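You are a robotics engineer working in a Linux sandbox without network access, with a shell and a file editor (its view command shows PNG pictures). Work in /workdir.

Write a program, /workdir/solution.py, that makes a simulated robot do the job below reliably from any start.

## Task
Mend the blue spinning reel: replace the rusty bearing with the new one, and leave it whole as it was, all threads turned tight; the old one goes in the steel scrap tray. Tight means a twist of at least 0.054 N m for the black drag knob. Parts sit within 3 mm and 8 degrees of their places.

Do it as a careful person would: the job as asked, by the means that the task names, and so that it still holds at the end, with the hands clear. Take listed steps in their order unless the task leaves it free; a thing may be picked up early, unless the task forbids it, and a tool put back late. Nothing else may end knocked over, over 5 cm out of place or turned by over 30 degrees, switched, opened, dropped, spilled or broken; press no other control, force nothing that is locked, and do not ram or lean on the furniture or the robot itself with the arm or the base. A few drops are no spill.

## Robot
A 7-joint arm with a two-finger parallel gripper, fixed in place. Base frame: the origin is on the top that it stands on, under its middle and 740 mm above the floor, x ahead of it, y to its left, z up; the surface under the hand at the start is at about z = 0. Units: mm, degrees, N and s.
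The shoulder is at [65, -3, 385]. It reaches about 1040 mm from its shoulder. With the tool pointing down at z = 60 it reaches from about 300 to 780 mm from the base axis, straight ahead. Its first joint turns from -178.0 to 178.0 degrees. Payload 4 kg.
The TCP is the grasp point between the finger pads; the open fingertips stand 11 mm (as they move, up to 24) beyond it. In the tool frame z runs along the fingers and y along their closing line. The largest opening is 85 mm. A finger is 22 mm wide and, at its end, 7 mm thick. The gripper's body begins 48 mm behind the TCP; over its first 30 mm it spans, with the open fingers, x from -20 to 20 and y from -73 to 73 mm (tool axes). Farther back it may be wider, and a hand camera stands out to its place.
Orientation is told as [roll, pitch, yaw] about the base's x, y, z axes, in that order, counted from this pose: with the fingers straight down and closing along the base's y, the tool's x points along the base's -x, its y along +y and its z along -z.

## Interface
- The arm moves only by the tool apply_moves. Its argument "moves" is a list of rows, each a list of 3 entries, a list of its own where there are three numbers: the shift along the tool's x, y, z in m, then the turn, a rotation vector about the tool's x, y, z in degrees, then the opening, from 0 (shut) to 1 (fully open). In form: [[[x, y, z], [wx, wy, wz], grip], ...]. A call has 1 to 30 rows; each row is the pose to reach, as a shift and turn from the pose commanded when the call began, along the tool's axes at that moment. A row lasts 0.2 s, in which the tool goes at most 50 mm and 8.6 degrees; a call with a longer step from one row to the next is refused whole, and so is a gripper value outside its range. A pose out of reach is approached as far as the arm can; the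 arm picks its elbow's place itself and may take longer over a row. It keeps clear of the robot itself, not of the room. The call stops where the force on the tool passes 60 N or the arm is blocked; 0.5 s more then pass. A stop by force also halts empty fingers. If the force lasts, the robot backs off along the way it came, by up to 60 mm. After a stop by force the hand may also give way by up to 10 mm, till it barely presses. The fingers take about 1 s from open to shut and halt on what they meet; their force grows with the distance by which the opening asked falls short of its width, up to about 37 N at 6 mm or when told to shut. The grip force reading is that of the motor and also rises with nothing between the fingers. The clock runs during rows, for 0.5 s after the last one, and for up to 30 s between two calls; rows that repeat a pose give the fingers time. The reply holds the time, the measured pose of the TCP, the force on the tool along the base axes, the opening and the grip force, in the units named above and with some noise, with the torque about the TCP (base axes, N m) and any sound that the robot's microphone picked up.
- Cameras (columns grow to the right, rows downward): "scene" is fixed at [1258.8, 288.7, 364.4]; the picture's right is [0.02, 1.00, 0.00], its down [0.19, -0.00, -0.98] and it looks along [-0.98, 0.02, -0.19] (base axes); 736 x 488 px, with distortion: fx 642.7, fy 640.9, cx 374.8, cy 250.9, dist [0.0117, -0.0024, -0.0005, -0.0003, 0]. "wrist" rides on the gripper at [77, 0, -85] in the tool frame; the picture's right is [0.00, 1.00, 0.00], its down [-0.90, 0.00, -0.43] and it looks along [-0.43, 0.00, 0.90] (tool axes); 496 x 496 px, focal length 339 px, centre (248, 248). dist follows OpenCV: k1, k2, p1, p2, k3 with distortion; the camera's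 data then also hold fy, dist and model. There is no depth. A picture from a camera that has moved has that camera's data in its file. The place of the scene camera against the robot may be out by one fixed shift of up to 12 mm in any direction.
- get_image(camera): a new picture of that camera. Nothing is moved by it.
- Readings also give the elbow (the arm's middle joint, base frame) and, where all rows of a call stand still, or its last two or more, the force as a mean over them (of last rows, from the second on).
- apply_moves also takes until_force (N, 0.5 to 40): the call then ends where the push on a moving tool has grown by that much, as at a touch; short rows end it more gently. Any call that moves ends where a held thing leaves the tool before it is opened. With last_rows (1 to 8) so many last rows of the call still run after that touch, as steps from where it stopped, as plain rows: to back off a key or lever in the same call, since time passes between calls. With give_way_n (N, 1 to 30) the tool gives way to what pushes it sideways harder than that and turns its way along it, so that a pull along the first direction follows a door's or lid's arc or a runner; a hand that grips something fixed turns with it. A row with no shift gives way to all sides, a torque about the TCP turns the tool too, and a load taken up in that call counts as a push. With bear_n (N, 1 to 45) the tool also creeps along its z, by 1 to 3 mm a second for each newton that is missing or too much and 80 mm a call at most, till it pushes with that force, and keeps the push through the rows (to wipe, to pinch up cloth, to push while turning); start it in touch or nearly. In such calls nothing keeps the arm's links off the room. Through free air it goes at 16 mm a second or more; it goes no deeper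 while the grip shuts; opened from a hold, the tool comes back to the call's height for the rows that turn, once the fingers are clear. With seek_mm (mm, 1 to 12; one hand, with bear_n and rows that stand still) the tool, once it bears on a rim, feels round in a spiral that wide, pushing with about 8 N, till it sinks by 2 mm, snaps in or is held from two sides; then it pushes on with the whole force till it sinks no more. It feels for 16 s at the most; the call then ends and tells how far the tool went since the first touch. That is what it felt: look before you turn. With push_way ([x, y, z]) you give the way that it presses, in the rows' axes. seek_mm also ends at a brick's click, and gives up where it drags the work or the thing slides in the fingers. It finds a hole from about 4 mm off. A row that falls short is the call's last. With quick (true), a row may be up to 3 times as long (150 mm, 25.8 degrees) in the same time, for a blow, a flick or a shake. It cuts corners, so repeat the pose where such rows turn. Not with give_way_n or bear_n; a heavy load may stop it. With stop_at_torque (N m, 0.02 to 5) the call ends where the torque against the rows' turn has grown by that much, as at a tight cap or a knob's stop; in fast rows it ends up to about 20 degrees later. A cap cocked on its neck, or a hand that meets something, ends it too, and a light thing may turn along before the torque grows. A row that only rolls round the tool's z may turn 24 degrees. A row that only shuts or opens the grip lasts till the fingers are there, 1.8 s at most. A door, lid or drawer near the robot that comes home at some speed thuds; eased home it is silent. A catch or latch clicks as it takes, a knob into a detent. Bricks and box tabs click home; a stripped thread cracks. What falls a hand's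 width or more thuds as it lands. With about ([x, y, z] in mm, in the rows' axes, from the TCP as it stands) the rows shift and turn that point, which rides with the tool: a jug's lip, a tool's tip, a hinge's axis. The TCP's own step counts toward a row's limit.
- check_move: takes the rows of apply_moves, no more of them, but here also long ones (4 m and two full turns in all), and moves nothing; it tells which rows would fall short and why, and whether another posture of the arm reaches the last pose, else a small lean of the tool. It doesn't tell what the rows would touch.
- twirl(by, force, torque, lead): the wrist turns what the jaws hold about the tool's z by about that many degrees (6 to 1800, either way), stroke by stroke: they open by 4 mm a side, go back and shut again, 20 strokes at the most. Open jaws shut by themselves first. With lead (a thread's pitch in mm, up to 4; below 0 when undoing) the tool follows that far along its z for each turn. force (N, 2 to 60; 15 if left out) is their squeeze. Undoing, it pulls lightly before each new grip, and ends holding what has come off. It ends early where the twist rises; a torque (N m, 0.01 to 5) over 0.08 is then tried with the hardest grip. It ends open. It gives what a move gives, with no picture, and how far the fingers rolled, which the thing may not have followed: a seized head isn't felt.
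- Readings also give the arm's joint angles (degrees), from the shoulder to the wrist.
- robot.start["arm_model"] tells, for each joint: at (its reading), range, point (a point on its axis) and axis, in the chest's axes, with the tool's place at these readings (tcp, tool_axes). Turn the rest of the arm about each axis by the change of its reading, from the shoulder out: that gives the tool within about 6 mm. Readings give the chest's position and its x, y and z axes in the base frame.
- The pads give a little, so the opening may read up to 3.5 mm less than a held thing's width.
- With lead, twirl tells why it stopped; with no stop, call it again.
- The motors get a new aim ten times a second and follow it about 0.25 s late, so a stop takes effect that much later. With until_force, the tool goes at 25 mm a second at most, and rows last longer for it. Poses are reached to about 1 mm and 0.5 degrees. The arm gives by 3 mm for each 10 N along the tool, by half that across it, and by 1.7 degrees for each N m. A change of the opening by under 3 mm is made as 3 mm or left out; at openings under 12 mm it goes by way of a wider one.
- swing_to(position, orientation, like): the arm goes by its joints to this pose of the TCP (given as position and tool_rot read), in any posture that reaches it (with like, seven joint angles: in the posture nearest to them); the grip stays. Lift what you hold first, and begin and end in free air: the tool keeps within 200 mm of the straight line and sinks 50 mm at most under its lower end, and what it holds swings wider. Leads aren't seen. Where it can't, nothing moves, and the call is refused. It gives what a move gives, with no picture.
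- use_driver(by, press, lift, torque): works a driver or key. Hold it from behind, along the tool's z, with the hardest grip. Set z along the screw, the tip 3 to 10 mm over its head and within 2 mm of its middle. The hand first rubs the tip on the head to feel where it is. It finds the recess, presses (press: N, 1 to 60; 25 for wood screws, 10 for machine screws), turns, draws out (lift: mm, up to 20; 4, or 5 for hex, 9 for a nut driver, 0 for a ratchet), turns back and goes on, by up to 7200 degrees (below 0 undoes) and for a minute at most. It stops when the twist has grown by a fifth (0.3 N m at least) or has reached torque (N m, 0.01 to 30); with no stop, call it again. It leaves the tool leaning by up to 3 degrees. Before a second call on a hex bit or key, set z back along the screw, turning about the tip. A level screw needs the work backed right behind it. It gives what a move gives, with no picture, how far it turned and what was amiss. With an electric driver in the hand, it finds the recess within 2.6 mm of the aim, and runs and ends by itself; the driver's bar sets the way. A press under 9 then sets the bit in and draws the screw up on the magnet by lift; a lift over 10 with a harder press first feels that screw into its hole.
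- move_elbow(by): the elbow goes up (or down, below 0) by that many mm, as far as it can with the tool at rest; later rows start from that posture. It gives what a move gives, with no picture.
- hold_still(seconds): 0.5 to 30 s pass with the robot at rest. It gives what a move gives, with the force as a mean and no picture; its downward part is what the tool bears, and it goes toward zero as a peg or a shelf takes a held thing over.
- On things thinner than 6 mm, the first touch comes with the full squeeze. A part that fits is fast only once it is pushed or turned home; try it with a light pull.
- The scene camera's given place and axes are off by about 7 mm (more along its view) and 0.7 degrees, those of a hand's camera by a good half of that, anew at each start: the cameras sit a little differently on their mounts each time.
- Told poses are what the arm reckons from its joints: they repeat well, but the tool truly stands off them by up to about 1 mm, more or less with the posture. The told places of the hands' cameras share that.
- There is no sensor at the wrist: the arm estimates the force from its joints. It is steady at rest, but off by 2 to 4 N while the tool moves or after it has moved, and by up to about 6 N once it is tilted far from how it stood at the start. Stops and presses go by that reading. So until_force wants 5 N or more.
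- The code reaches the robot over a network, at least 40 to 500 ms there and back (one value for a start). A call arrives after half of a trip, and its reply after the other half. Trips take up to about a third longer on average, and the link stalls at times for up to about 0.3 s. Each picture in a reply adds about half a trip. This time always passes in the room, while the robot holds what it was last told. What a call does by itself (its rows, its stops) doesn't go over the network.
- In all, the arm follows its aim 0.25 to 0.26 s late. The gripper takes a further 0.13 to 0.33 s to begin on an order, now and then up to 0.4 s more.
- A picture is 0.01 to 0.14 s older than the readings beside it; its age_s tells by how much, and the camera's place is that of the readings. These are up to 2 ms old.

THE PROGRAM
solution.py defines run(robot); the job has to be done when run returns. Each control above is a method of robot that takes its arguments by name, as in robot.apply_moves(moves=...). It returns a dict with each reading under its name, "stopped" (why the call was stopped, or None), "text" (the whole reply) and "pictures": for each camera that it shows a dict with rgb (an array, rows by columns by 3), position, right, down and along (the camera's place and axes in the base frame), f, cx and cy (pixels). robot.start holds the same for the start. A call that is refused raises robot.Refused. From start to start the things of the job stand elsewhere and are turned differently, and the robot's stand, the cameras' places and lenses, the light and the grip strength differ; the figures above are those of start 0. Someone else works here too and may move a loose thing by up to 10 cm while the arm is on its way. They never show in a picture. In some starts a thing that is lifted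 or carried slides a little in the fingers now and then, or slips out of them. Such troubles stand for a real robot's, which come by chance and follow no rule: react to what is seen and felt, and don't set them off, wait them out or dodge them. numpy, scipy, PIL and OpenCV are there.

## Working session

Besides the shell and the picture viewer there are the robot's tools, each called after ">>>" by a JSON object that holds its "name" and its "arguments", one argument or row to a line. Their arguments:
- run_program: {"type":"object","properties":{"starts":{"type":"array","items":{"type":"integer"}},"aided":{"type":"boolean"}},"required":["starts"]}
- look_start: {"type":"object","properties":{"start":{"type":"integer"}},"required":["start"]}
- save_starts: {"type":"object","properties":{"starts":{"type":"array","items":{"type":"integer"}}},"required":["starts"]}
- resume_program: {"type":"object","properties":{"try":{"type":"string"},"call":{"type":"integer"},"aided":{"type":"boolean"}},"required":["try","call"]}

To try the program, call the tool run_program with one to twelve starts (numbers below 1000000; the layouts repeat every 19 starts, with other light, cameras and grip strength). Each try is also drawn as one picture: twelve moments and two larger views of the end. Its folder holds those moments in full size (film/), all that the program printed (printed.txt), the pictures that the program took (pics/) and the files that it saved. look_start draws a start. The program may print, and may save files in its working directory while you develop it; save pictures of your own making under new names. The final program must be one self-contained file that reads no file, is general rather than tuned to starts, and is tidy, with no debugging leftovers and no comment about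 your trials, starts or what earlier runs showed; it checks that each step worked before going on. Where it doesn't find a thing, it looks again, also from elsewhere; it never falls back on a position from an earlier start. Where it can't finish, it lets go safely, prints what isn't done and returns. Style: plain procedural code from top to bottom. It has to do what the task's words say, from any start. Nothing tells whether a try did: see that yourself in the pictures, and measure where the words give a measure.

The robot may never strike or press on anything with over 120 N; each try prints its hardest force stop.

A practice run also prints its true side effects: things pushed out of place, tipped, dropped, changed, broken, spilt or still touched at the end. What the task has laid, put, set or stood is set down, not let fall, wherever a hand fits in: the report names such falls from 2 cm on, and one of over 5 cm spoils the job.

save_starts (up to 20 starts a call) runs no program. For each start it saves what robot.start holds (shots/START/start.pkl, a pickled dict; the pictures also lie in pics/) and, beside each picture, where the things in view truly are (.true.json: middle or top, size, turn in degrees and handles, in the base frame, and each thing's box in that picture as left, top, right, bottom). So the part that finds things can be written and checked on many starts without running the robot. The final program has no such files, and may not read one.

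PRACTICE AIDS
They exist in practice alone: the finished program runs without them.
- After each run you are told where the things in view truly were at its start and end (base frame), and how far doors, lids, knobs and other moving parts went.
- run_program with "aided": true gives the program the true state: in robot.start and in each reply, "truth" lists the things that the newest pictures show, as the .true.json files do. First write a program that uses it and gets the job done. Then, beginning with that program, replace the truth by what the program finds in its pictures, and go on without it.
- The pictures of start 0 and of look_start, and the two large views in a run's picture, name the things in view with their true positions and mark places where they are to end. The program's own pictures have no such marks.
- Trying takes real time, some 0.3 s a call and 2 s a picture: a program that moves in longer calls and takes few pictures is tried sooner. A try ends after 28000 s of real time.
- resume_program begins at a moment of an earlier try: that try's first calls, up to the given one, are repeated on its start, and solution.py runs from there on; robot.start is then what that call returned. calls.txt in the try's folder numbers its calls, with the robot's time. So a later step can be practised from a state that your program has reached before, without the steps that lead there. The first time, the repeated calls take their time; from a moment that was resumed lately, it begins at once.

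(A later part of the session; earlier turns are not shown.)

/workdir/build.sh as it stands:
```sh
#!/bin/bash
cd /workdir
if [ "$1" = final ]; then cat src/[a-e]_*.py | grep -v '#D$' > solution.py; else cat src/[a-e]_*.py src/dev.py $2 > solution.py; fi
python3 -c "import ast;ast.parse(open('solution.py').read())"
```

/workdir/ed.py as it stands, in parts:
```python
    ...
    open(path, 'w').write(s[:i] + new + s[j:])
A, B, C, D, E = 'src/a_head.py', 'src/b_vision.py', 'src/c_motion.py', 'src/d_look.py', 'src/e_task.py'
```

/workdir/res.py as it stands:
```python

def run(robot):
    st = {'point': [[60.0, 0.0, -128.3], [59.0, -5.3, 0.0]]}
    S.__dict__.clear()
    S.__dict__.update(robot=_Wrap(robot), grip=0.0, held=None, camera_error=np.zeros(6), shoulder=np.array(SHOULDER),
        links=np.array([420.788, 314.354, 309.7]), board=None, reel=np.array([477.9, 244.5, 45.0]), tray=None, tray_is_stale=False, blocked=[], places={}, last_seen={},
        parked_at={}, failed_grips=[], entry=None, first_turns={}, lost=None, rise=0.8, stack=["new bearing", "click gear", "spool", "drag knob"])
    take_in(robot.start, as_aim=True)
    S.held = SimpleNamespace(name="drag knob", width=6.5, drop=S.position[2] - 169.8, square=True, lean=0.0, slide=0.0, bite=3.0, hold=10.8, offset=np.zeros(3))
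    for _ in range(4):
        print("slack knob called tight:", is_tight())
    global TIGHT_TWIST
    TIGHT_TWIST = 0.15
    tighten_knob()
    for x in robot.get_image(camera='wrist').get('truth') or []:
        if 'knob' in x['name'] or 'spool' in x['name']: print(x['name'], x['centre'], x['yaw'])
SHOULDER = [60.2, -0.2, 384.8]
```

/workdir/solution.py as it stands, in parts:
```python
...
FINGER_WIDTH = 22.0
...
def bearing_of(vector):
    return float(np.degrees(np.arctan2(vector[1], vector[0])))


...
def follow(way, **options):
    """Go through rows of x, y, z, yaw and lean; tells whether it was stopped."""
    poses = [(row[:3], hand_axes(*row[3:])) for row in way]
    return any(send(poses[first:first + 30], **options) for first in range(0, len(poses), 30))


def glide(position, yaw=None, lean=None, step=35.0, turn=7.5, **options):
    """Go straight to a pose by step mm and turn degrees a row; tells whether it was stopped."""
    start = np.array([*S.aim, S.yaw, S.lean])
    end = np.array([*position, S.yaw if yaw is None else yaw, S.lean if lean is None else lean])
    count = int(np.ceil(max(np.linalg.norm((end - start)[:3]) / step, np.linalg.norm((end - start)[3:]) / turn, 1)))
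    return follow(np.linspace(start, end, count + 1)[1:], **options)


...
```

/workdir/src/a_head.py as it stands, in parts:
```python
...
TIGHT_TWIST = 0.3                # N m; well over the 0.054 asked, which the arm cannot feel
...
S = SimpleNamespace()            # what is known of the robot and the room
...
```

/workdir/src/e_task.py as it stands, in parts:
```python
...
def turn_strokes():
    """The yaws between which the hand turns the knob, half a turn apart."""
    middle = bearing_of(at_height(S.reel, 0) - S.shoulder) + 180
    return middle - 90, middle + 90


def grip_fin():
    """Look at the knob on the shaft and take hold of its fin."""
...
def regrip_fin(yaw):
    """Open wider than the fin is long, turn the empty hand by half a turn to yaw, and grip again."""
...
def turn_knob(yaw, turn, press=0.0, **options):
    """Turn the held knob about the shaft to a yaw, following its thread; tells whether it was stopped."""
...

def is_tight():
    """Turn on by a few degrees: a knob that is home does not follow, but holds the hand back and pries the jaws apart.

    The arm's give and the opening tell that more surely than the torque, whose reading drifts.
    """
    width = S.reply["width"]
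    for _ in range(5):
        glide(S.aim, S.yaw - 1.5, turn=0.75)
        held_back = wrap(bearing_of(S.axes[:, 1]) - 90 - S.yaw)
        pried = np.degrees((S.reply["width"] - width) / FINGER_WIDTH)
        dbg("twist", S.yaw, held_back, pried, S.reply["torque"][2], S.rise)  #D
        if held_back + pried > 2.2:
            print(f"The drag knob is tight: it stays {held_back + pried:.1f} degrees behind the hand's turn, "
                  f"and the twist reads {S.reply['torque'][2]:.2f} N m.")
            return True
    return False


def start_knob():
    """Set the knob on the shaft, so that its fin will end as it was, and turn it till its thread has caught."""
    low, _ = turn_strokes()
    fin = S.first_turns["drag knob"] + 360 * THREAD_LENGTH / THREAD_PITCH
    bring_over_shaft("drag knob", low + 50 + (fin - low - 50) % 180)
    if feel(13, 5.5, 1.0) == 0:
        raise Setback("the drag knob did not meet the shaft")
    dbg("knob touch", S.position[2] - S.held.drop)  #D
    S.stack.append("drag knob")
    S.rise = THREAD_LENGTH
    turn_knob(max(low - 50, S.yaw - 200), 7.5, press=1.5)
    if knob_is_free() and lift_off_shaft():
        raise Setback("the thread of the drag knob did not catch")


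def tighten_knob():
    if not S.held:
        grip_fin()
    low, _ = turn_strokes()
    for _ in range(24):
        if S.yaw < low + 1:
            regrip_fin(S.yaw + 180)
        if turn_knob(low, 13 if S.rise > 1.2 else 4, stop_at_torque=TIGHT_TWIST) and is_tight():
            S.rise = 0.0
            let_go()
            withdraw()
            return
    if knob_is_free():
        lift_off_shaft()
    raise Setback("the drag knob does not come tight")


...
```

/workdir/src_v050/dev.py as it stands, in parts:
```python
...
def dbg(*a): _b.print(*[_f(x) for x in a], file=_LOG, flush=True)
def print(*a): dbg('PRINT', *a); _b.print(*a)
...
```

View /workdir/runs/055_start519/film.png

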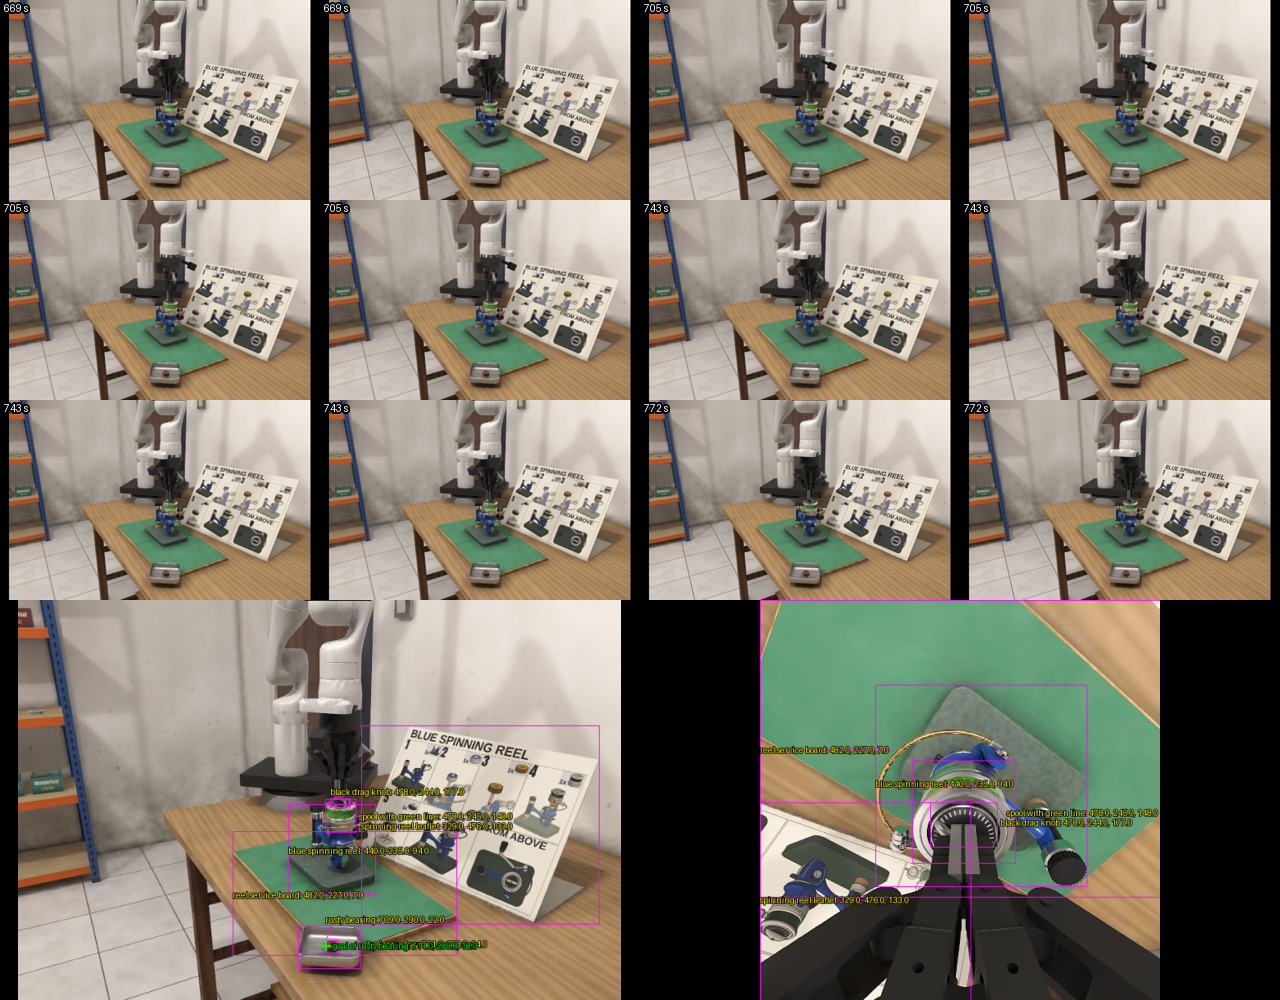

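```bash
cd /workdir && grep -H -B3 -A1 "stop_at_torque.* w 0.00" runs/0[0-4]*/log.txt | cut -c1-220; tail -3 runs/055_start519/calls.txt
cat > probe_knob3.py <<'EOF'
import numpy as np
A = {}
def wrap(a): return (a + 180) % 360 - 180
def run(robot):
    A['aim'] = robot.start['tool_rot'][2] - 0.2
    for k in range(9):
        n, by = 2, 8.0
        r = robot.apply_moves(moves=[[[0, 0, by * (i + 1) / n / 360000], [0, 0, by * (i + 1) / n], 0] for i in range(n)])
        A['aim'] -= by
        print('aim %.1f lag %.2f T %s w %.1f F %s p %s' % (A['aim'], wrap(r['tool_rot'][2] - A['aim']), r['torque'], r['width'], r['contact_force'], r['position']), r['stopped'])
        if r['width'] > 14 or r['stopped']: break
    robot.apply_moves(moves=[[[0, 0, 0], [0, 0, 0], 0.6]])
EOF
cp probe_knob3.py solution.py
```

```text
runs/022_start49/log.txt-   . hold_ 0 {'seconds': 0.5} 609.50 (1476) [618.6, 102.4, 201.8] [-0.1, -0.2, -127.7] F [0.3, 2.6, -1.2] Tz 0.01 w 6.90 j [10, 0, 42]
runs/022_start49/log.txt-twist 231.90 0.01 -0.12 6.90 0.03
runs/022_start49/log.txt-   . apply 2  610.60 (1481) [618.6, 102.5, 201.8] [-0.1, -0.2, -129.2] F [0.2, 1.0, -1.6] Tz -0.01 w 6.90 j [10, 0, 41]
runs/022_start49/log.txt:   . apply 30 {'stop_at_torque': 0.3} 615.10 (1503) [620.9, 101.0, 208.7] [-0.3, 0.4, 169.8] F [-1.3, 2.0, -1.8] Tz -0.13 w 0.00 j [18, 15, -11]
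runs/022_start49/log.txt-     >> stopped in row 17: the held thing left the tool; the commanded pose is now the measured one
390 763.3 s apply_moves
391 764.7 s apply_moves
392 771.4 s apply_moves
```

>>> {"name": "resume_program", "arguments": {
  "try": "055_start519",
  "call": 391,
  "aided": true
}}

```text
start 519: the program ran to its end; ended at 778 s after 10 calls; force stops 0; side effects: none; picture: runs/056_start519/film.png
truly, at the start (base frame, mm): new bearing middle [619.0, 327.0, 18.0], turned 10.0 degrees; spool with green line middle [477.0, 244.0, 148.0], turned 45.0 degrees; black drag knob middle [477.0, 244.0, 177.0], turned 45.0 degrees; scrap top [711.0, 288.0, 18.0], turned -79.0 degrees; spinning reel leaflet middle [329.0, 476.0, 133.0], turned 56.0 degrees; blue spinning reel middle [439.0, 234.0, 94.0], turned 45.0 degrees; reel service board middle [481.0, 226.0, 7.0], turned 45.0 degrees
truly, at the end (base frame, mm): spool with green line middle [478.0, 245.0, 148.0], turned 45.0 degrees; black drag knob middle [478.0, 244.0, 177.0], turned 48.0 degrees; rusty bearing middle [709.0, 290.0, 22.0], turned 105.0 degrees; scrap top [711.0, 288.0, 18.0], turned -80.0 degrees; blue spinning reel middle [440.0, 235.0, 94.0], turned 45.0 degrees; reel service board middle [482.0, 227.0, 7.0], turned 45.0 degrees; spinning reel leaflet middle [329.0, 476.0, 133.0], turned 56.0 degrees; steel scrap tray middle [711.0, 288.0, 24.0], turned -80.0 degrees
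aim -95.0 lag 0.10 T [0.19, -0.11, -0.1] w 6.5 F [-0.1, 0.7, 0.8] p [477.7, 244.6, 201.8] None
aim -103.0 lag 0.00 T [-0.19, -0.01, 0.04] w 6.5 F [0.0, 2.3, 1.0] p [477.7, 244.6, 201.8] None
aim -111.0 lag -0.10 T [0.07, 0.09, 0.2] w 6.5 F [0.9, 1.2, -0.4] p [477.7, 244.6, 201.8] None
aim -119.0 lag 0.30 T [0.14, -0.02, -0.07] w 6.5 F [-0.5, 1.1, 2.4] p [477.7, 244.6, 201.8] None
aim -127.0 lag 0.10 T [0.12, -0.33, 0.04] w 6.5 F [-0.9, 0.7, 0.5] p [477.7, 244.6, 201.7] None
aim -135.0 lag 1.60 T [0.02, -0.2, 0.74] w 6.8 F [-0.6, 0.1, -0.2] p [477.7, 244.7, 201.7] None
aim -143.0 lag 1.90 T [0.27, -0.06, 0.93] w 10.0 F [0.9, 0.8, 0.9] p [477.9, 245.0, 201.8] None
aim -151.0 lag 2.00 T [0.33, -0.17, 1.07] w 13.2 F [1.1, -0.8, 0.6] p [478.4, 244.8, 201.8] None
aim -159.0 lag 1.80 T [0.52, -0.34, 1.05] w 15.9 F [1.8, 0.4, 0.1] p [479.2, 245.3, 201.7] None
```

```bash
cd /workdir && cp final_v050.py solution.py; grep -B32 -A22 "stop_at_torque.* w 0.00" runs/022_start49/log.txt | cut -c1-170
```

```text
   . apply 1  532.30 (1197) [618.4, 102.2, 203.6] [-0.1, 0.0, 100.5] F [-0.8, -0.5, -0.6] Tz 0.04 w 46.00 j [28, 33, -70]
   . apply 14  535.80 (1201) [618.8, 102.7, 203.4] [0.0, 0.0, -79.1] F [-0.8, -0.5, -0.3] Tz -0.07 w 46.00 j [4, -12, 84]
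   . apply 1  537.80 (1206) [618.8, 102.4, 203.5] [0.0, 0.0, -79.3] F [-1.1, 1.1, -0.4] Tz -0.09 w 6.90 j [4, -11, 84]
   . apply 15 {'stop_at_torque': 0.3} 541.60 (1227) [618.8, 102.6, 203.1] [0.0, -0.1, 100.3] F [-2.1, 0.5, -1.0] Tz -0.06 w 6.40 j [28, 34, -70]
   . apply 1  543.30 (1231) [618.8, 102.5, 203.0] [0.0, -0.1, 100.4] F [-1.5, 0.1, -1.7] Tz -0.05 w 46.00 j [28, 34, -70]
   . apply 14  546.90 (1235) [618.3, 102.1, 202.6] [0.1, -0.2, -79.2] F [-0.1, 1.7, -1.0] Tz 0.08 w 46.00 j [4, -12, 83]
   . apply 1  548.70 (1238) [618.6, 102.5, 203.1] [0.2, -0.1, -79.3] F [-1.3, 1.0, -3.4] Tz -0.06 w 6.40 j [4, -12, 83]
   . apply 15 {'stop_at_torque': 0.3} 552.40 (1261) [618.7, 102.7, 202.7] [-0.2, 0.0, 100.5] F [-1.3, 1.6, -1.3] Tz -0.12 w 6.40 j [28, 34, -70]
   . apply 1  554.10 (1265) [618.7, 102.7, 202.7] [-0.2, 0.0, 100.6] F [-1.1, 1.5, -1.4] Tz -0.10 w 46.00 j [28, 34, -69]
   . apply 14  557.60 (1268) [618.5, 102.8, 202.2] [0.0, -0.1, -79.0] F [-2.1, 1.6, -0.8] Tz -0.11 w 46.00 j [4, -12, 83]
   . apply 1  559.30 (1272) [618.8, 102.5, 202.7] [0.0, -0.1, -79.2] F [-1.8, 0.6, 0.0] Tz -0.11 w 6.90 j [4, -12, 83]
   . apply 30 {'stop_at_torque': 0.3} 566.90 (1311) [618.7, 102.5, 202.4] [-0.1, -0.1, 164.7] F [0.7, 1.8, -1.6] Tz -0.18 w 6.40 j [20, 18, -14]
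   . apply 16 {'stop_at_torque': 0.3} 572.00 (1337) [618.7, 102.7, 202.2] [-0.1, 0.0, 100.6] F [0.3, 1.5, -2.1] Tz -0.28 w 6.40 j [28, 33, -70]
   . apply 1  573.70 (1341) [618.7, 102.7, 202.2] [0.0, 0.0, 100.7] F [0.2, 1.5, -2.5] Tz -0.27 w 46.00 j [28, 33, -70]
   . apply 14  577.20 (1345) [618.7, 102.0, 202.1] [0.0, -0.1, -79.2] F [0.4, 1.6, -2.2] Tz -0.18 w 46.00 j [4, -11, 84]
   . apply 1  579.00 (1349) [618.9, 102.1, 201.8] [-0.1, -0.1, -79.4] F [0.5, 1.6, -2.3] Tz -0.16 w 6.40 j [4, -11, 84]
   . apply 30 {'stop_at_torque': 0.3} 588.10 (1396) [618.4, 102.5, 201.6] [-0.2, -0.1, 167.2] F [-0.7, 0.2, 0.0] Tz -0.05 w 6.40 j [19, 17, -13]
   . apply 17 {'stop_at_torque': 0.3} 592.60 (1420) [618.7, 102.7, 201.3] [-0.1, -0.1, 100.5] F [-1.0, 2.2, -0.6] Tz 0.11 w 6.40 j [28, 34, -70]
   . apply 1  594.30 (1424) [618.4, 102.3, 201.1] [-0.1, -0.1, 100.5] F [-0.8, 1.2, -1.2] Tz 0.02 w 46.00 j [28, 34, -70]
   . apply 14  597.80 (1428) [618.6, 102.7, 201.6] [0.0, -0.2, -79.3] F [0.1, 1.6, -2.1] Tz -0.23 w 46.00 j [4, -12, 83]
   . apply 1  599.50 (1432) [618.7, 102.5, 201.9] [-0.1, -0.2, -79.5] F [0.1, 1.3, -1.1] Tz -0.12 w 6.40 j [4, -12, 83]
   . apply 30 {'stop_at_torque': 0.3} 603.60 (1452) [618.6, 102.4, 201.8] [-0.1, -0.2, -125.1] F [0.7, 0.2, -1.3] Tz 0.11 w 6.40 j [10, -1, 44]
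     >> stopped in row 13: the torque grew by the amount asked; the commanded pose is now the measured one
   . hold_ 0 {'seconds': 0.5} 604.80 (1457) [618.6, 102.4, 201.8] [-0.1, -0.2, -125.1] F [0.8, 0.2, -1.4] Tz 0.13 w 6.40 j [10, -1, 44]
twist 234.90 0.13 -0.12 6.40 0.03
   . apply 2  605.90 (1462) [618.6, 102.4, 201.8] [-0.1, -0.2, -126.2] F [0.6, 0.8, -1.6] Tz 0.08 w 6.40 j [10, 0, 43]
   . hold_ 0 {'seconds': 0.5} 607.10 (1467) [618.6, 102.4, 201.8] [-0.1, -0.2, -126.2] F [0.6, 0.8, -1.6] Tz 0.07 w 6.40 j [10, 0, 43]
twist 233.40 0.07 -0.12 6.40 0.03
   . apply 2  608.20 (1472) [618.6, 102.5, 201.8] [-0.1, -0.2, -127.6] F [0.3, 2.5, -1.0] Tz 0.03 w 6.90 j [10, 0, 42]
   . hold_ 0 {'seconds': 0.5} 609.50 (1476) [618.6, 102.4, 201.8] [-0.1, -0.2, -127.7] F [0.3, 2.6, -1.2] Tz 0.01 w 6.90 j [10, 0, 42]
twist 231.90 0.01 -0.12 6.90 0.03
   . apply 2  610.60 (1481) [618.6, 102.5, 201.8] [-0.1, -0.2, -129.2] F [0.2, 1.0, -1.6] Tz -0.01 w 6.90 j [10, 0, 41]
   . apply 30 {'stop_at_torque': 0.3} 615.10 (1503) [620.9, 101.0, 208.7] [-0.3, 0.4, 169.8] F [-1.3, 2.0, -1.8] Tz -0.13 w 0.00 j [18, 15, -11]
     >> stopped in row 17: the held thing left the tool; the commanded pose is now the measured one
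PRINT the drag knob slipped out of the fingers; trying again
   . apply 1  616.60 (1507) [621.1, 101.0, 208.6] [-0.3, 0.4, 169.8] F [0.2, 2.4, -1.1] Tz -0.12 w 29.90 j [18, 15, -11]
   . apply 1  617.50 (1508) [620.8, 100.7, 232.6] [0.0, 0.1, 169.7] F [0.2, 0.4, -0.8] Tz -0.12 w 29.90 j [18, 16, -12]
   . apply 1  618.50 (1509) [610.3, 103.6, 241.9] [0.0, 0.1, 169.7] F [-0.5, 0.9, -1.1] Tz -0.10 w 29.90 j [19, 16, -12]
PIC 56 
   . apply 3  620.10 (1512) [537.7, 117.0, 242.2] [-0.1, 0.2, 169.8] F [0.3, 1.5, -3.2] Tz -0.06 w 29.90 j [24, 16, -15]
PIC 57 
height on shaft drag knob [ 0.56 -0.43  0.  ] 0.96 0.48
  is_part drag knob [619.38 101.87 174.  ] [0. 0. 1.] [0.65 0.69] [0.75 0.43]
   . apply 2  622.00 (1515) [589.0, 107.4, 232.0] [0.0, -0.1, 169.8] F [-2.2, 1.7, -1.0] Tz -0.27 w 29.90 j [20, 15, -13]
PIC 58 
  is_part drag knob [619.18 101.98 174.  ] [0. 0. 1.] [0.64] [0.63]
   . apply 8  624.70 (1520) [619.5, 101.4, 232.0] [0.2, -0.2, -131.2] F [-1.5, 0.6, -0.9] Tz -0.19 w 29.90 j [10, 0, 38]
   . apply 1  626.20 (1521) [619.2, 101.6, 231.7] [0.2, -0.2, -131.3] F [-0.5, 1.0, -1.2] Tz -0.14 w 23.90 j [10, 0, 38]
   . apply 1  627.20 (1523) [618.9, 102.1, 215.1] [0.2, -0.2, -131.3] F [-0.2, 3.5, -0.8] Tz 0.18 w 23.90 j [10, 0, 38]
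   . apply 4 {'until_force': 7.0} 628.70 (1524) [619.4, 102.0, 200.9] [0.2, -0.2, -131.3] F [-0.7, 0.1, -0.3] Tz 0.12 w 23.90 j [10, 0, 38]
   . apply 1  630.20 (1529) [618.8, 102.6, 201.0] [0.1, -0.2, -131.2] F [-3.1, 1.3, 0.0] Tz 0.12 w 6.40 j [10, 0, 38]
   . apply 30 {'stop_at_torque': 0.3} 631.50 (1535) [619.0, 102.8, 201.0] [0.0, -0.2, -132.9] F [-0.5, 4.2, -2.5] Tz 0.17 w 6.90 j [10, 0, 37]
     >> stopped in row 4: the torque grew by the amount asked; the commanded pose is now the measured one
   . hold_ 0 {'seconds': 0.5} 632.80 (1540) [619.0, 102.8, 201.0] [0.0, -0.2, -132.8] F [0.0, 3.9, -2.4] Tz 0.18 w 6.90 j [10, 0, 37]
twist 227.10 0.06 0.12 6.90 0.00
```

```bash
cd /workdir && python3 - <<'EOF'
import glob
def sub(old,new):
    hits=[f for f in glob.glob('src/[a-e]_*.py') if old in open(f).read()]
    assert len(hits)==1,(hits,old)
    s=open(hits[0]).read(); assert s.count(old)==1; open(hits[0],'w').write(s.replace(old,new))
sub('''def tighten_knob():
    if not S.held:
        grip_fin()
    low, _ = turn_strokes()
    for _ in range(24):
        if S.yaw < low + 1:
            regrip_fin(S.yaw + 180)
        if turn_knob(low, 13 if S.rise > 1.2 else 4, stop_at_torque=TIGHT_TWIST) and is_tight():
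''','''def tighten_knob():
    """Turn the knob down, at the last in short strokes, so that the jaws tell when it is home if the torque does not."""
    if not S.held:
        grip_fin()
    low, _ = turn_strokes()
    for _ in range(70):
        if S.yaw < low + 1:
            regrip_fin(S.yaw + 180)
        stroke_end = low if S.rise > 0.65 else max(low, S.yaw - 16)
        stopped = turn_knob(stroke_end, 13 if S.rise > 1.2 else 4, stop_at_torque=TIGHT_TWIST)
        if (stopped or S.reply["width"] > S.held.width + 1) and is_tight():
''')
s=open('res.py').read()
s=s.replace('rise=0.8','rise=0.3').replace('169.8','169.3').replace('''    for _ in range(4):
        print("slack knob called tight:", is_tight())
''','').replace('TIGHT_TWIST = 0.15','TIGHT_TWIST = 4.0')
open('res.py','w').write(s)
EOF
./build.sh dev res.py
```

```text
(no output)
```

>>> {"name": "resume_program", "arguments": {
  "try": "055_start519",
  "call": 391,
  "aided": true
}}

```text
start 519: the program ran to its end; ended at 777 s after 8 calls; force stops 0; side effects: none; picture: runs/057_start519/film.png
truly, at the start (base frame, mm): new bearing middle [619.0, 327.0, 18.0], turned 10.0 degrees; spool with green line middle [477.0, 244.0, 148.0], turned 45.0 degrees; black drag knob middle [477.0, 244.0, 177.0], turned 45.0 degrees; scrap top [711.0, 288.0, 18.0], turned -79.0 degrees; spinning reel leaflet middle [329.0, 476.0, 133.0], turned 56.0 degrees; blue spinning reel middle [439.0, 234.0, 94.0], turned 45.0 degrees; reel service board middle [481.0, 226.0, 7.0], turned 45.0 degrees
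truly, at the end (base frame, mm): spool with green line middle [478.0, 245.0, 148.0], turned 45.0 degrees; black drag knob middle [478.0, 244.0, 177.0], turned 48.0 degrees; rusty bearing middle [709.0, 290.0, 22.0], turned 105.0 degrees; scrap top [711.0, 288.0, 18.0], turned -80.0 degrees; blue spinning reel middle [440.0, 235.0, 94.0], turned 45.0 degrees; reel service board middle [482.0, 227.0, 7.0], turned 45.0 degrees; spinning reel leaflet middle [329.0, 476.0, 133.0], turned 56.0 degrees; steel scrap tray middle [711.0, 288.0, 24.0], turned -80.0 degrees
The drag knob is tight: it stays 4.1 degrees behind the hand's turn, and the twist reads 1.18 N m.
spool with green line [478.0, 245.0, 148.0] 45.0
black drag knob [478.0, 244.0, 177.0] 48.0
```

```bash
cd /workdir && cut -c1-170 runs/057_start519/log.txt; sed -i 's/rise=0.3/rise=0.8/; s/169.3/169.8/; s/TIGHT_TWIST = 4.0/TIGHT_TWIST = 0.3/' res.py; ./build.sh dev res.py
```

```text
   . apply 5 {'stop_at_torque': 4.0} 766.60 (10) [477.8, 244.6, 201.8] [-0.2, -0.1, -103.1] F [0.0, 1.1, 0.1] Tz -0.11 w 6.50 j [17, -20, 33]
   . apply 5 {'stop_at_torque': 4.0} 768.50 (18) [477.8, 244.6, 201.8] [-0.2, -0.1, -118.7] F [1.7, 0.5, 0.1] Tz 0.22 w 6.50 j [20, -16, 20]
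   . apply 5 {'stop_at_torque': 4.0} 770.40 (26) [477.8, 244.6, 201.7] [-0.2, -0.1, -133.4] F [1.3, -0.1, 0.1] Tz 0.78 w 6.80 j [22, -12, 8]
   . apply 5 {'stop_at_torque': 4.0} 772.30 (33) [478.2, 245.0, 201.8] [-0.2, -0.1, -148.8] F [0.0, 0.2, 0.3] Tz 1.03 w 13.20 j [25, -8, -4]
   . apply 2  773.60 (37) [478.0, 244.9, 201.8] [-0.1, 0.1, -150.3] F [3.7, 1.4, 0.5] Tz 1.18 w 14.00 j [25, -7, -5]
twist 207.70 2.00 2.08 1.18 0.12
PRINT The drag knob is tight: it stays 4.1 degrees behind the hand's turn, and the twist reads 1.18 N m.
   . apply 1  775.10 (42) [478.0, 245.0, 201.9] [-0.2, -0.1, -152.3] F [0.3, 1.1, 0.9] Tz -0.05 w 20.50 j [26, -7, -7]
   . apply 2  776.30 (43) [477.4, 244.2, 232.2] [-0.2, -0.1, -152.3] F [-0.6, 1.1, -1.0] Tz 0.12 w 20.50 j [25, -7, -7]
PRINT spool with green line [478.0, 245.0, 148.0] 45.00
PRINT black drag knob [478.0, 244.0, 177.0] 48.00
```

>>> {"name": "resume_program", "arguments": {
  "try": "051_start519",
  "call": 333,
  "aided": true
}}

```text
start 519: the program ran to its end; ended at 716 s after 19 calls; force stops 0; side effects: none; picture: runs/058_start519/film.png
truly, at the start (base frame, mm): new bearing middle [619.0, 327.0, 18.0], turned 10.0 degrees; spool with green line middle [477.0, 244.0, 148.0], turned 45.0 degrees; black drag knob middle [477.0, 244.0, 177.0], turned 45.0 degrees; scrap top [711.0, 288.0, 18.0], turned -79.0 degrees; spinning reel leaflet middle [329.0, 476.0, 133.0], turned 56.0 degrees; blue spinning reel middle [439.0, 234.0, 94.0], turned 45.0 degrees; reel service board middle [481.0, 226.0, 7.0], turned 45.0 degrees
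truly, at the end (base frame, mm): spool with green line middle [478.0, 244.0, 148.0], turned 45.0 degrees; black drag knob middle [478.0, 244.0, 177.0], turned 48.0 degrees; rusty bearing middle [709.0, 290.0, 22.0], turned 105.0 degrees; scrap top [711.0, 288.0, 18.0], turned -79.0 degrees; blue spinning reel middle [440.0, 235.0, 94.0], turned 45.0 degrees; reel service board middle [482.0, 227.0, 7.0], turned 45.0 degrees; spinning reel leaflet middle [329.0, 476.0, 133.0], turned 56.0 degrees; steel scrap tray middle [711.0, 288.0, 24.0], turned -79.0 degrees
The drag knob is tight: it stays 2.8 degrees behind the hand's turn, and the twist reads 0.92 N m.
spool with green line [478.0, 244.0, 148.0] 45.0
black drag knob [478.0, 244.0, 177.0] 48.0
```

```bash
cd /workdir && cut -c1-170 runs/058_start519/log.txt; ./build.sh final; python3 lint.py | tail -3
```

```text
   . apply 9 {'stop_at_torque': 0.3} 673.60 (13) [477.7, 244.3, 202.2] [0.0, -0.1, 120.3] F [1.5, 1.9, 0.6] Tz -0.06 w 6.50 j [41, 17, -78]
   . apply 1  675.30 (15) [477.8, 244.3, 202.2] [0.0, -0.1, 120.3] F [1.4, 1.8, 0.3] Tz -0.05 w 45.90 j [41, 17, -78]
   . apply 14  679.80 (19) [478.1, 244.2, 201.4] [-0.2, -0.1, -59.8] F [-0.7, 1.8, 0.3] Tz 0.11 w 45.90 j [11, -32, 68]
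   . apply 1  681.90 (22) [478.2, 244.3, 201.4] [-0.2, -0.1, -59.8] F [-0.5, 1.8, 0.2] Tz 0.12 w 6.50 j [11, -32, 68]
   . apply 30 {'stop_at_torque': 0.3} 688.90 (45) [477.1, 244.2, 201.3] [0.0, 0.0, -176.0] F [-3.0, 3.9, 0.3] Tz 0.09 w 6.50 j [30, 0, -26]
   . apply 16 {'stop_at_torque': 0.3} 693.00 (59) [477.3, 244.6, 201.1] [-0.2, 0.0, 120.0] F [-1.1, 3.2, -0.1] Tz -0.08 w 6.50 j [41, 17, -78]
   . apply 1  694.80 (62) [477.8, 243.4, 201.2] [-0.2, 0.0, 120.0] F [0.8, 0.5, -0.7] Tz 0.00 w 45.90 j [41, 17, -78]
   . apply 14  698.60 (65) [477.6, 243.6, 201.3] [-0.1, 0.3, -59.6] F [0.3, 2.0, -0.1] Tz 0.24 w 45.90 j [10, -32, 68]
   . apply 1  700.70 (68) [478.0, 243.9, 201.3] [0.0, 0.3, -59.9] F [2.1, 3.7, 0.4] Tz 0.26 w 6.50 j [10, -32, 68]
   . apply 5 {'stop_at_torque': 0.3} 702.50 (74) [477.9, 243.9, 201.2] [-0.1, 0.2, -75.8] F [0.1, 0.6, 1.2] Tz 0.04 w 6.50 j [13, -27, 55]
   . apply 5 {'stop_at_torque': 0.3} 704.40 (80) [477.7, 243.9, 201.2] [-0.1, 0.1, -91.8] F [-0.5, 1.7, 1.1] Tz 0.06 w 6.50 j [15, -23, 42]
   . apply 5 {'stop_at_torque': 0.3} 706.30 (86) [477.6, 243.9, 201.1] [-0.2, 0.1, -107.5] F [1.1, 1.1, 0.4] Tz 0.09 w 6.50 j [18, -19, 29]
   . apply 5 {'stop_at_torque': 0.3} 708.30 (93) [477.4, 243.9, 201.1] [-0.2, 0.1, -123.6] F [0.6, 1.0, -0.5] Tz -0.04 w 6.50 j [21, -15, 16]
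   . apply 5 {'stop_at_torque': 0.3} 710.10 (99) [477.2, 243.8, 201.1] [0.0, 0.2, -132.7] F [-0.5, 0.5, 1.3] Tz 0.24 w 6.80 j [22, -12, 9]
     >> stopped in row 5: the torque grew by the amount asked; the commanded pose is now the measured one
   . apply 2  711.40 (103) [477.2, 243.8, 201.1] [0.0, 0.1, -133.3] F [0.6, 0.2, 0.6] Tz 0.61 w 6.80 j [22, -12, 8]
twist 225.80 0.90 0.00 0.61 0.02
   . apply 2  712.70 (108) [477.2, 243.9, 201.1] [0.0, 0.2, -134.2] F [-0.2, 1.3, 1.2] Tz 0.92 w 7.30 j [23, -12, 8]
twist 224.30 1.50 1.30 0.92 0.02
PRINT The drag knob is tight: it stays 2.8 degrees behind the hand's turn, and the twist reads 0.92 N m.
   . apply 1  714.20 (112) [477.2, 243.9, 201.1] [0.0, 0.2, -135.8] F [0.0, 0.7, -0.2] Tz 0.11 w 20.00 j [23, -11, 6]
   . apply 2  715.60 (113) [477.2, 243.7, 232.2] [-0.2, -0.1, -135.8] F [-0.3, 0.6, -0.5] Tz -0.13 w 20.00 j [22, -12, 7]
PRINT spool with green line [478.0, 244.0, 148.0] 45.00
PRINT black drag knob [478.0, 244.0, 177.0] 48.00
unused []
S attrs not initialised ['__dict__', 'aim', 'aim_axes', 'axes', 'lean', 'position', 'reply', 'yaw']
long lines []
```

```bash
cd /workdir && python3 - <<'EOF'
import glob
def sub(old,new):
    hits=[f for f in glob.glob('src/[a-e]_*.py') if old in open(f).read()]
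    assert len(hits)==1,(hits,old)
    s=open(hits[0]).read(); assert s.count(old)==1; open(hits[0],'w').write(s.replace(old,new))
s=open('src/e_task.py').read()
old=s[s.index('def is_tight'):s.index('def start_knob')]
sub(old,'''def knob_lag(width):
    """How far the knob has stayed behind the hand's turn, from the arm's give and from the jaws' opening past a width."""
    held_back = wrap(bearing_of(S.axes[:, 1]) - 90 - S.yaw)
    return held_back + np.degrees((S.reply["width"] - width) / FINGER_WIDTH)


def is_tight():
    """Turn on by a few degrees: a knob that is home does not follow. That is surer than the torque, which drifts."""
    width = S.reply["width"]
    for _ in range(5):
        glide(S.aim, S.yaw - 1.5, turn=0.75)
        dbg("twist", S.yaw, knob_lag(width), S.reply["torque"][2], S.rise)  #D
        if knob_lag(width) > 2.2:
            print(f"The drag knob is tight: it stays {knob_lag(width):.1f} degrees behind the hand's turn, "
                  f"and the twist reads {S.reply['torque'][2]:.2f} N m.")
            return True
    return False


''')
sub('''        if (stopped or S.reply["width"] > S.held.width + 1) and is_tight():
''','''        if (stopped or knob_lag(S.held.width) > 1.7) and is_tight():
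''')
sub('''    """Turn the knob down, at the last in short strokes, so that the jaws tell when it is home if the torque does not."""
''','''    """Turn the knob down till it is home; the last strokes are short, so that the hand cannot turn far past that."""
''')
EOF
./build.sh final; python3 lint.py | tail -3; diff final_v050.py solution.py; cp solution.py final_v059.py; rm -rf src_v059; cp -r src src_v059
```

```text
unused []
S attrs not initialised ['__dict__', 'aim', 'aim_axes', 'axes', 'lean', 'position', 'reply', 'yaw']
long lines []
21c21,22
< TIGHT_TWIST = 0.3                # N m; well over the 0.054 asked and over the reading's noise
---
> TIGHT_TWIST = 0.3                # N m; well over the 0.054 asked, which the arm cannot feel
> FINGER_WIDTH = 22.0
1421,1427c1422,1431
< def is_tight(slack):
<     """Turn on by single degrees: a knob that is home answers with a twist well over the slack reading."""
<     for _ in range(3):
<         twist = take_in(S.robot.hold_still(seconds=0.5))["torque"][2] - max(slack, 0.0)
<         if twist > TIGHT_TWIST:
<             print(f"The drag knob is tight: {twist:.2f} N m.")
<             return True
---
> def knob_lag(width):
>     """How far the knob has stayed behind the hand's turn, from the arm's give and from the jaws' opening past a width."""
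>     held_back = wrap(bearing_of(S.axes[:, 1]) - 90 - S.yaw)
>     return held_back + np.degrees((S.reply["width"] - width) / FINGER_WIDTH)
> 
> 
> def is_tight():
>     """Turn on by a few degrees: a knob that is home does not follow. That is surer than the torque, which drifts."""
>     width = S.reply["width"]
>     for _ in range(5):
1428a1433,1436
>         if knob_lag(width) > 2.2:
>             print(f"The drag knob is tight: it stays {knob_lag(width):.1f} degrees behind the hand's turn, "
>                   f"and the twist reads {S.reply['torque'][2]:.2f} N m.")
>             return True
1446a1455
>     """Turn the knob down till it is home; the last strokes are short, so that the hand cannot turn far past that."""
1449,1451c1458,1459
<     low, high = turn_strokes()
<     slack = S.reply["torque"][2]
<     for _ in range(18):
---
>     low, _ = turn_strokes()
>     for _ in range(70):
1454,1455c1462,1464
<             slack = S.reply["torque"][2]
<         if turn_knob(low, 13 if S.rise > 1.2 else 4, stop_at_torque=TIGHT_TWIST) and is_tight(slack):
---
>         stroke_end = low if S.rise > 0.65 else max(low, S.yaw - 16)
>         stopped = turn_knob(stroke_end, 13 if S.rise > 1.2 else 4, stop_at_torque=TIGHT_TWIST)
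>         if (stopped or knob_lag(S.held.width) > 1.7) and is_tight():
```

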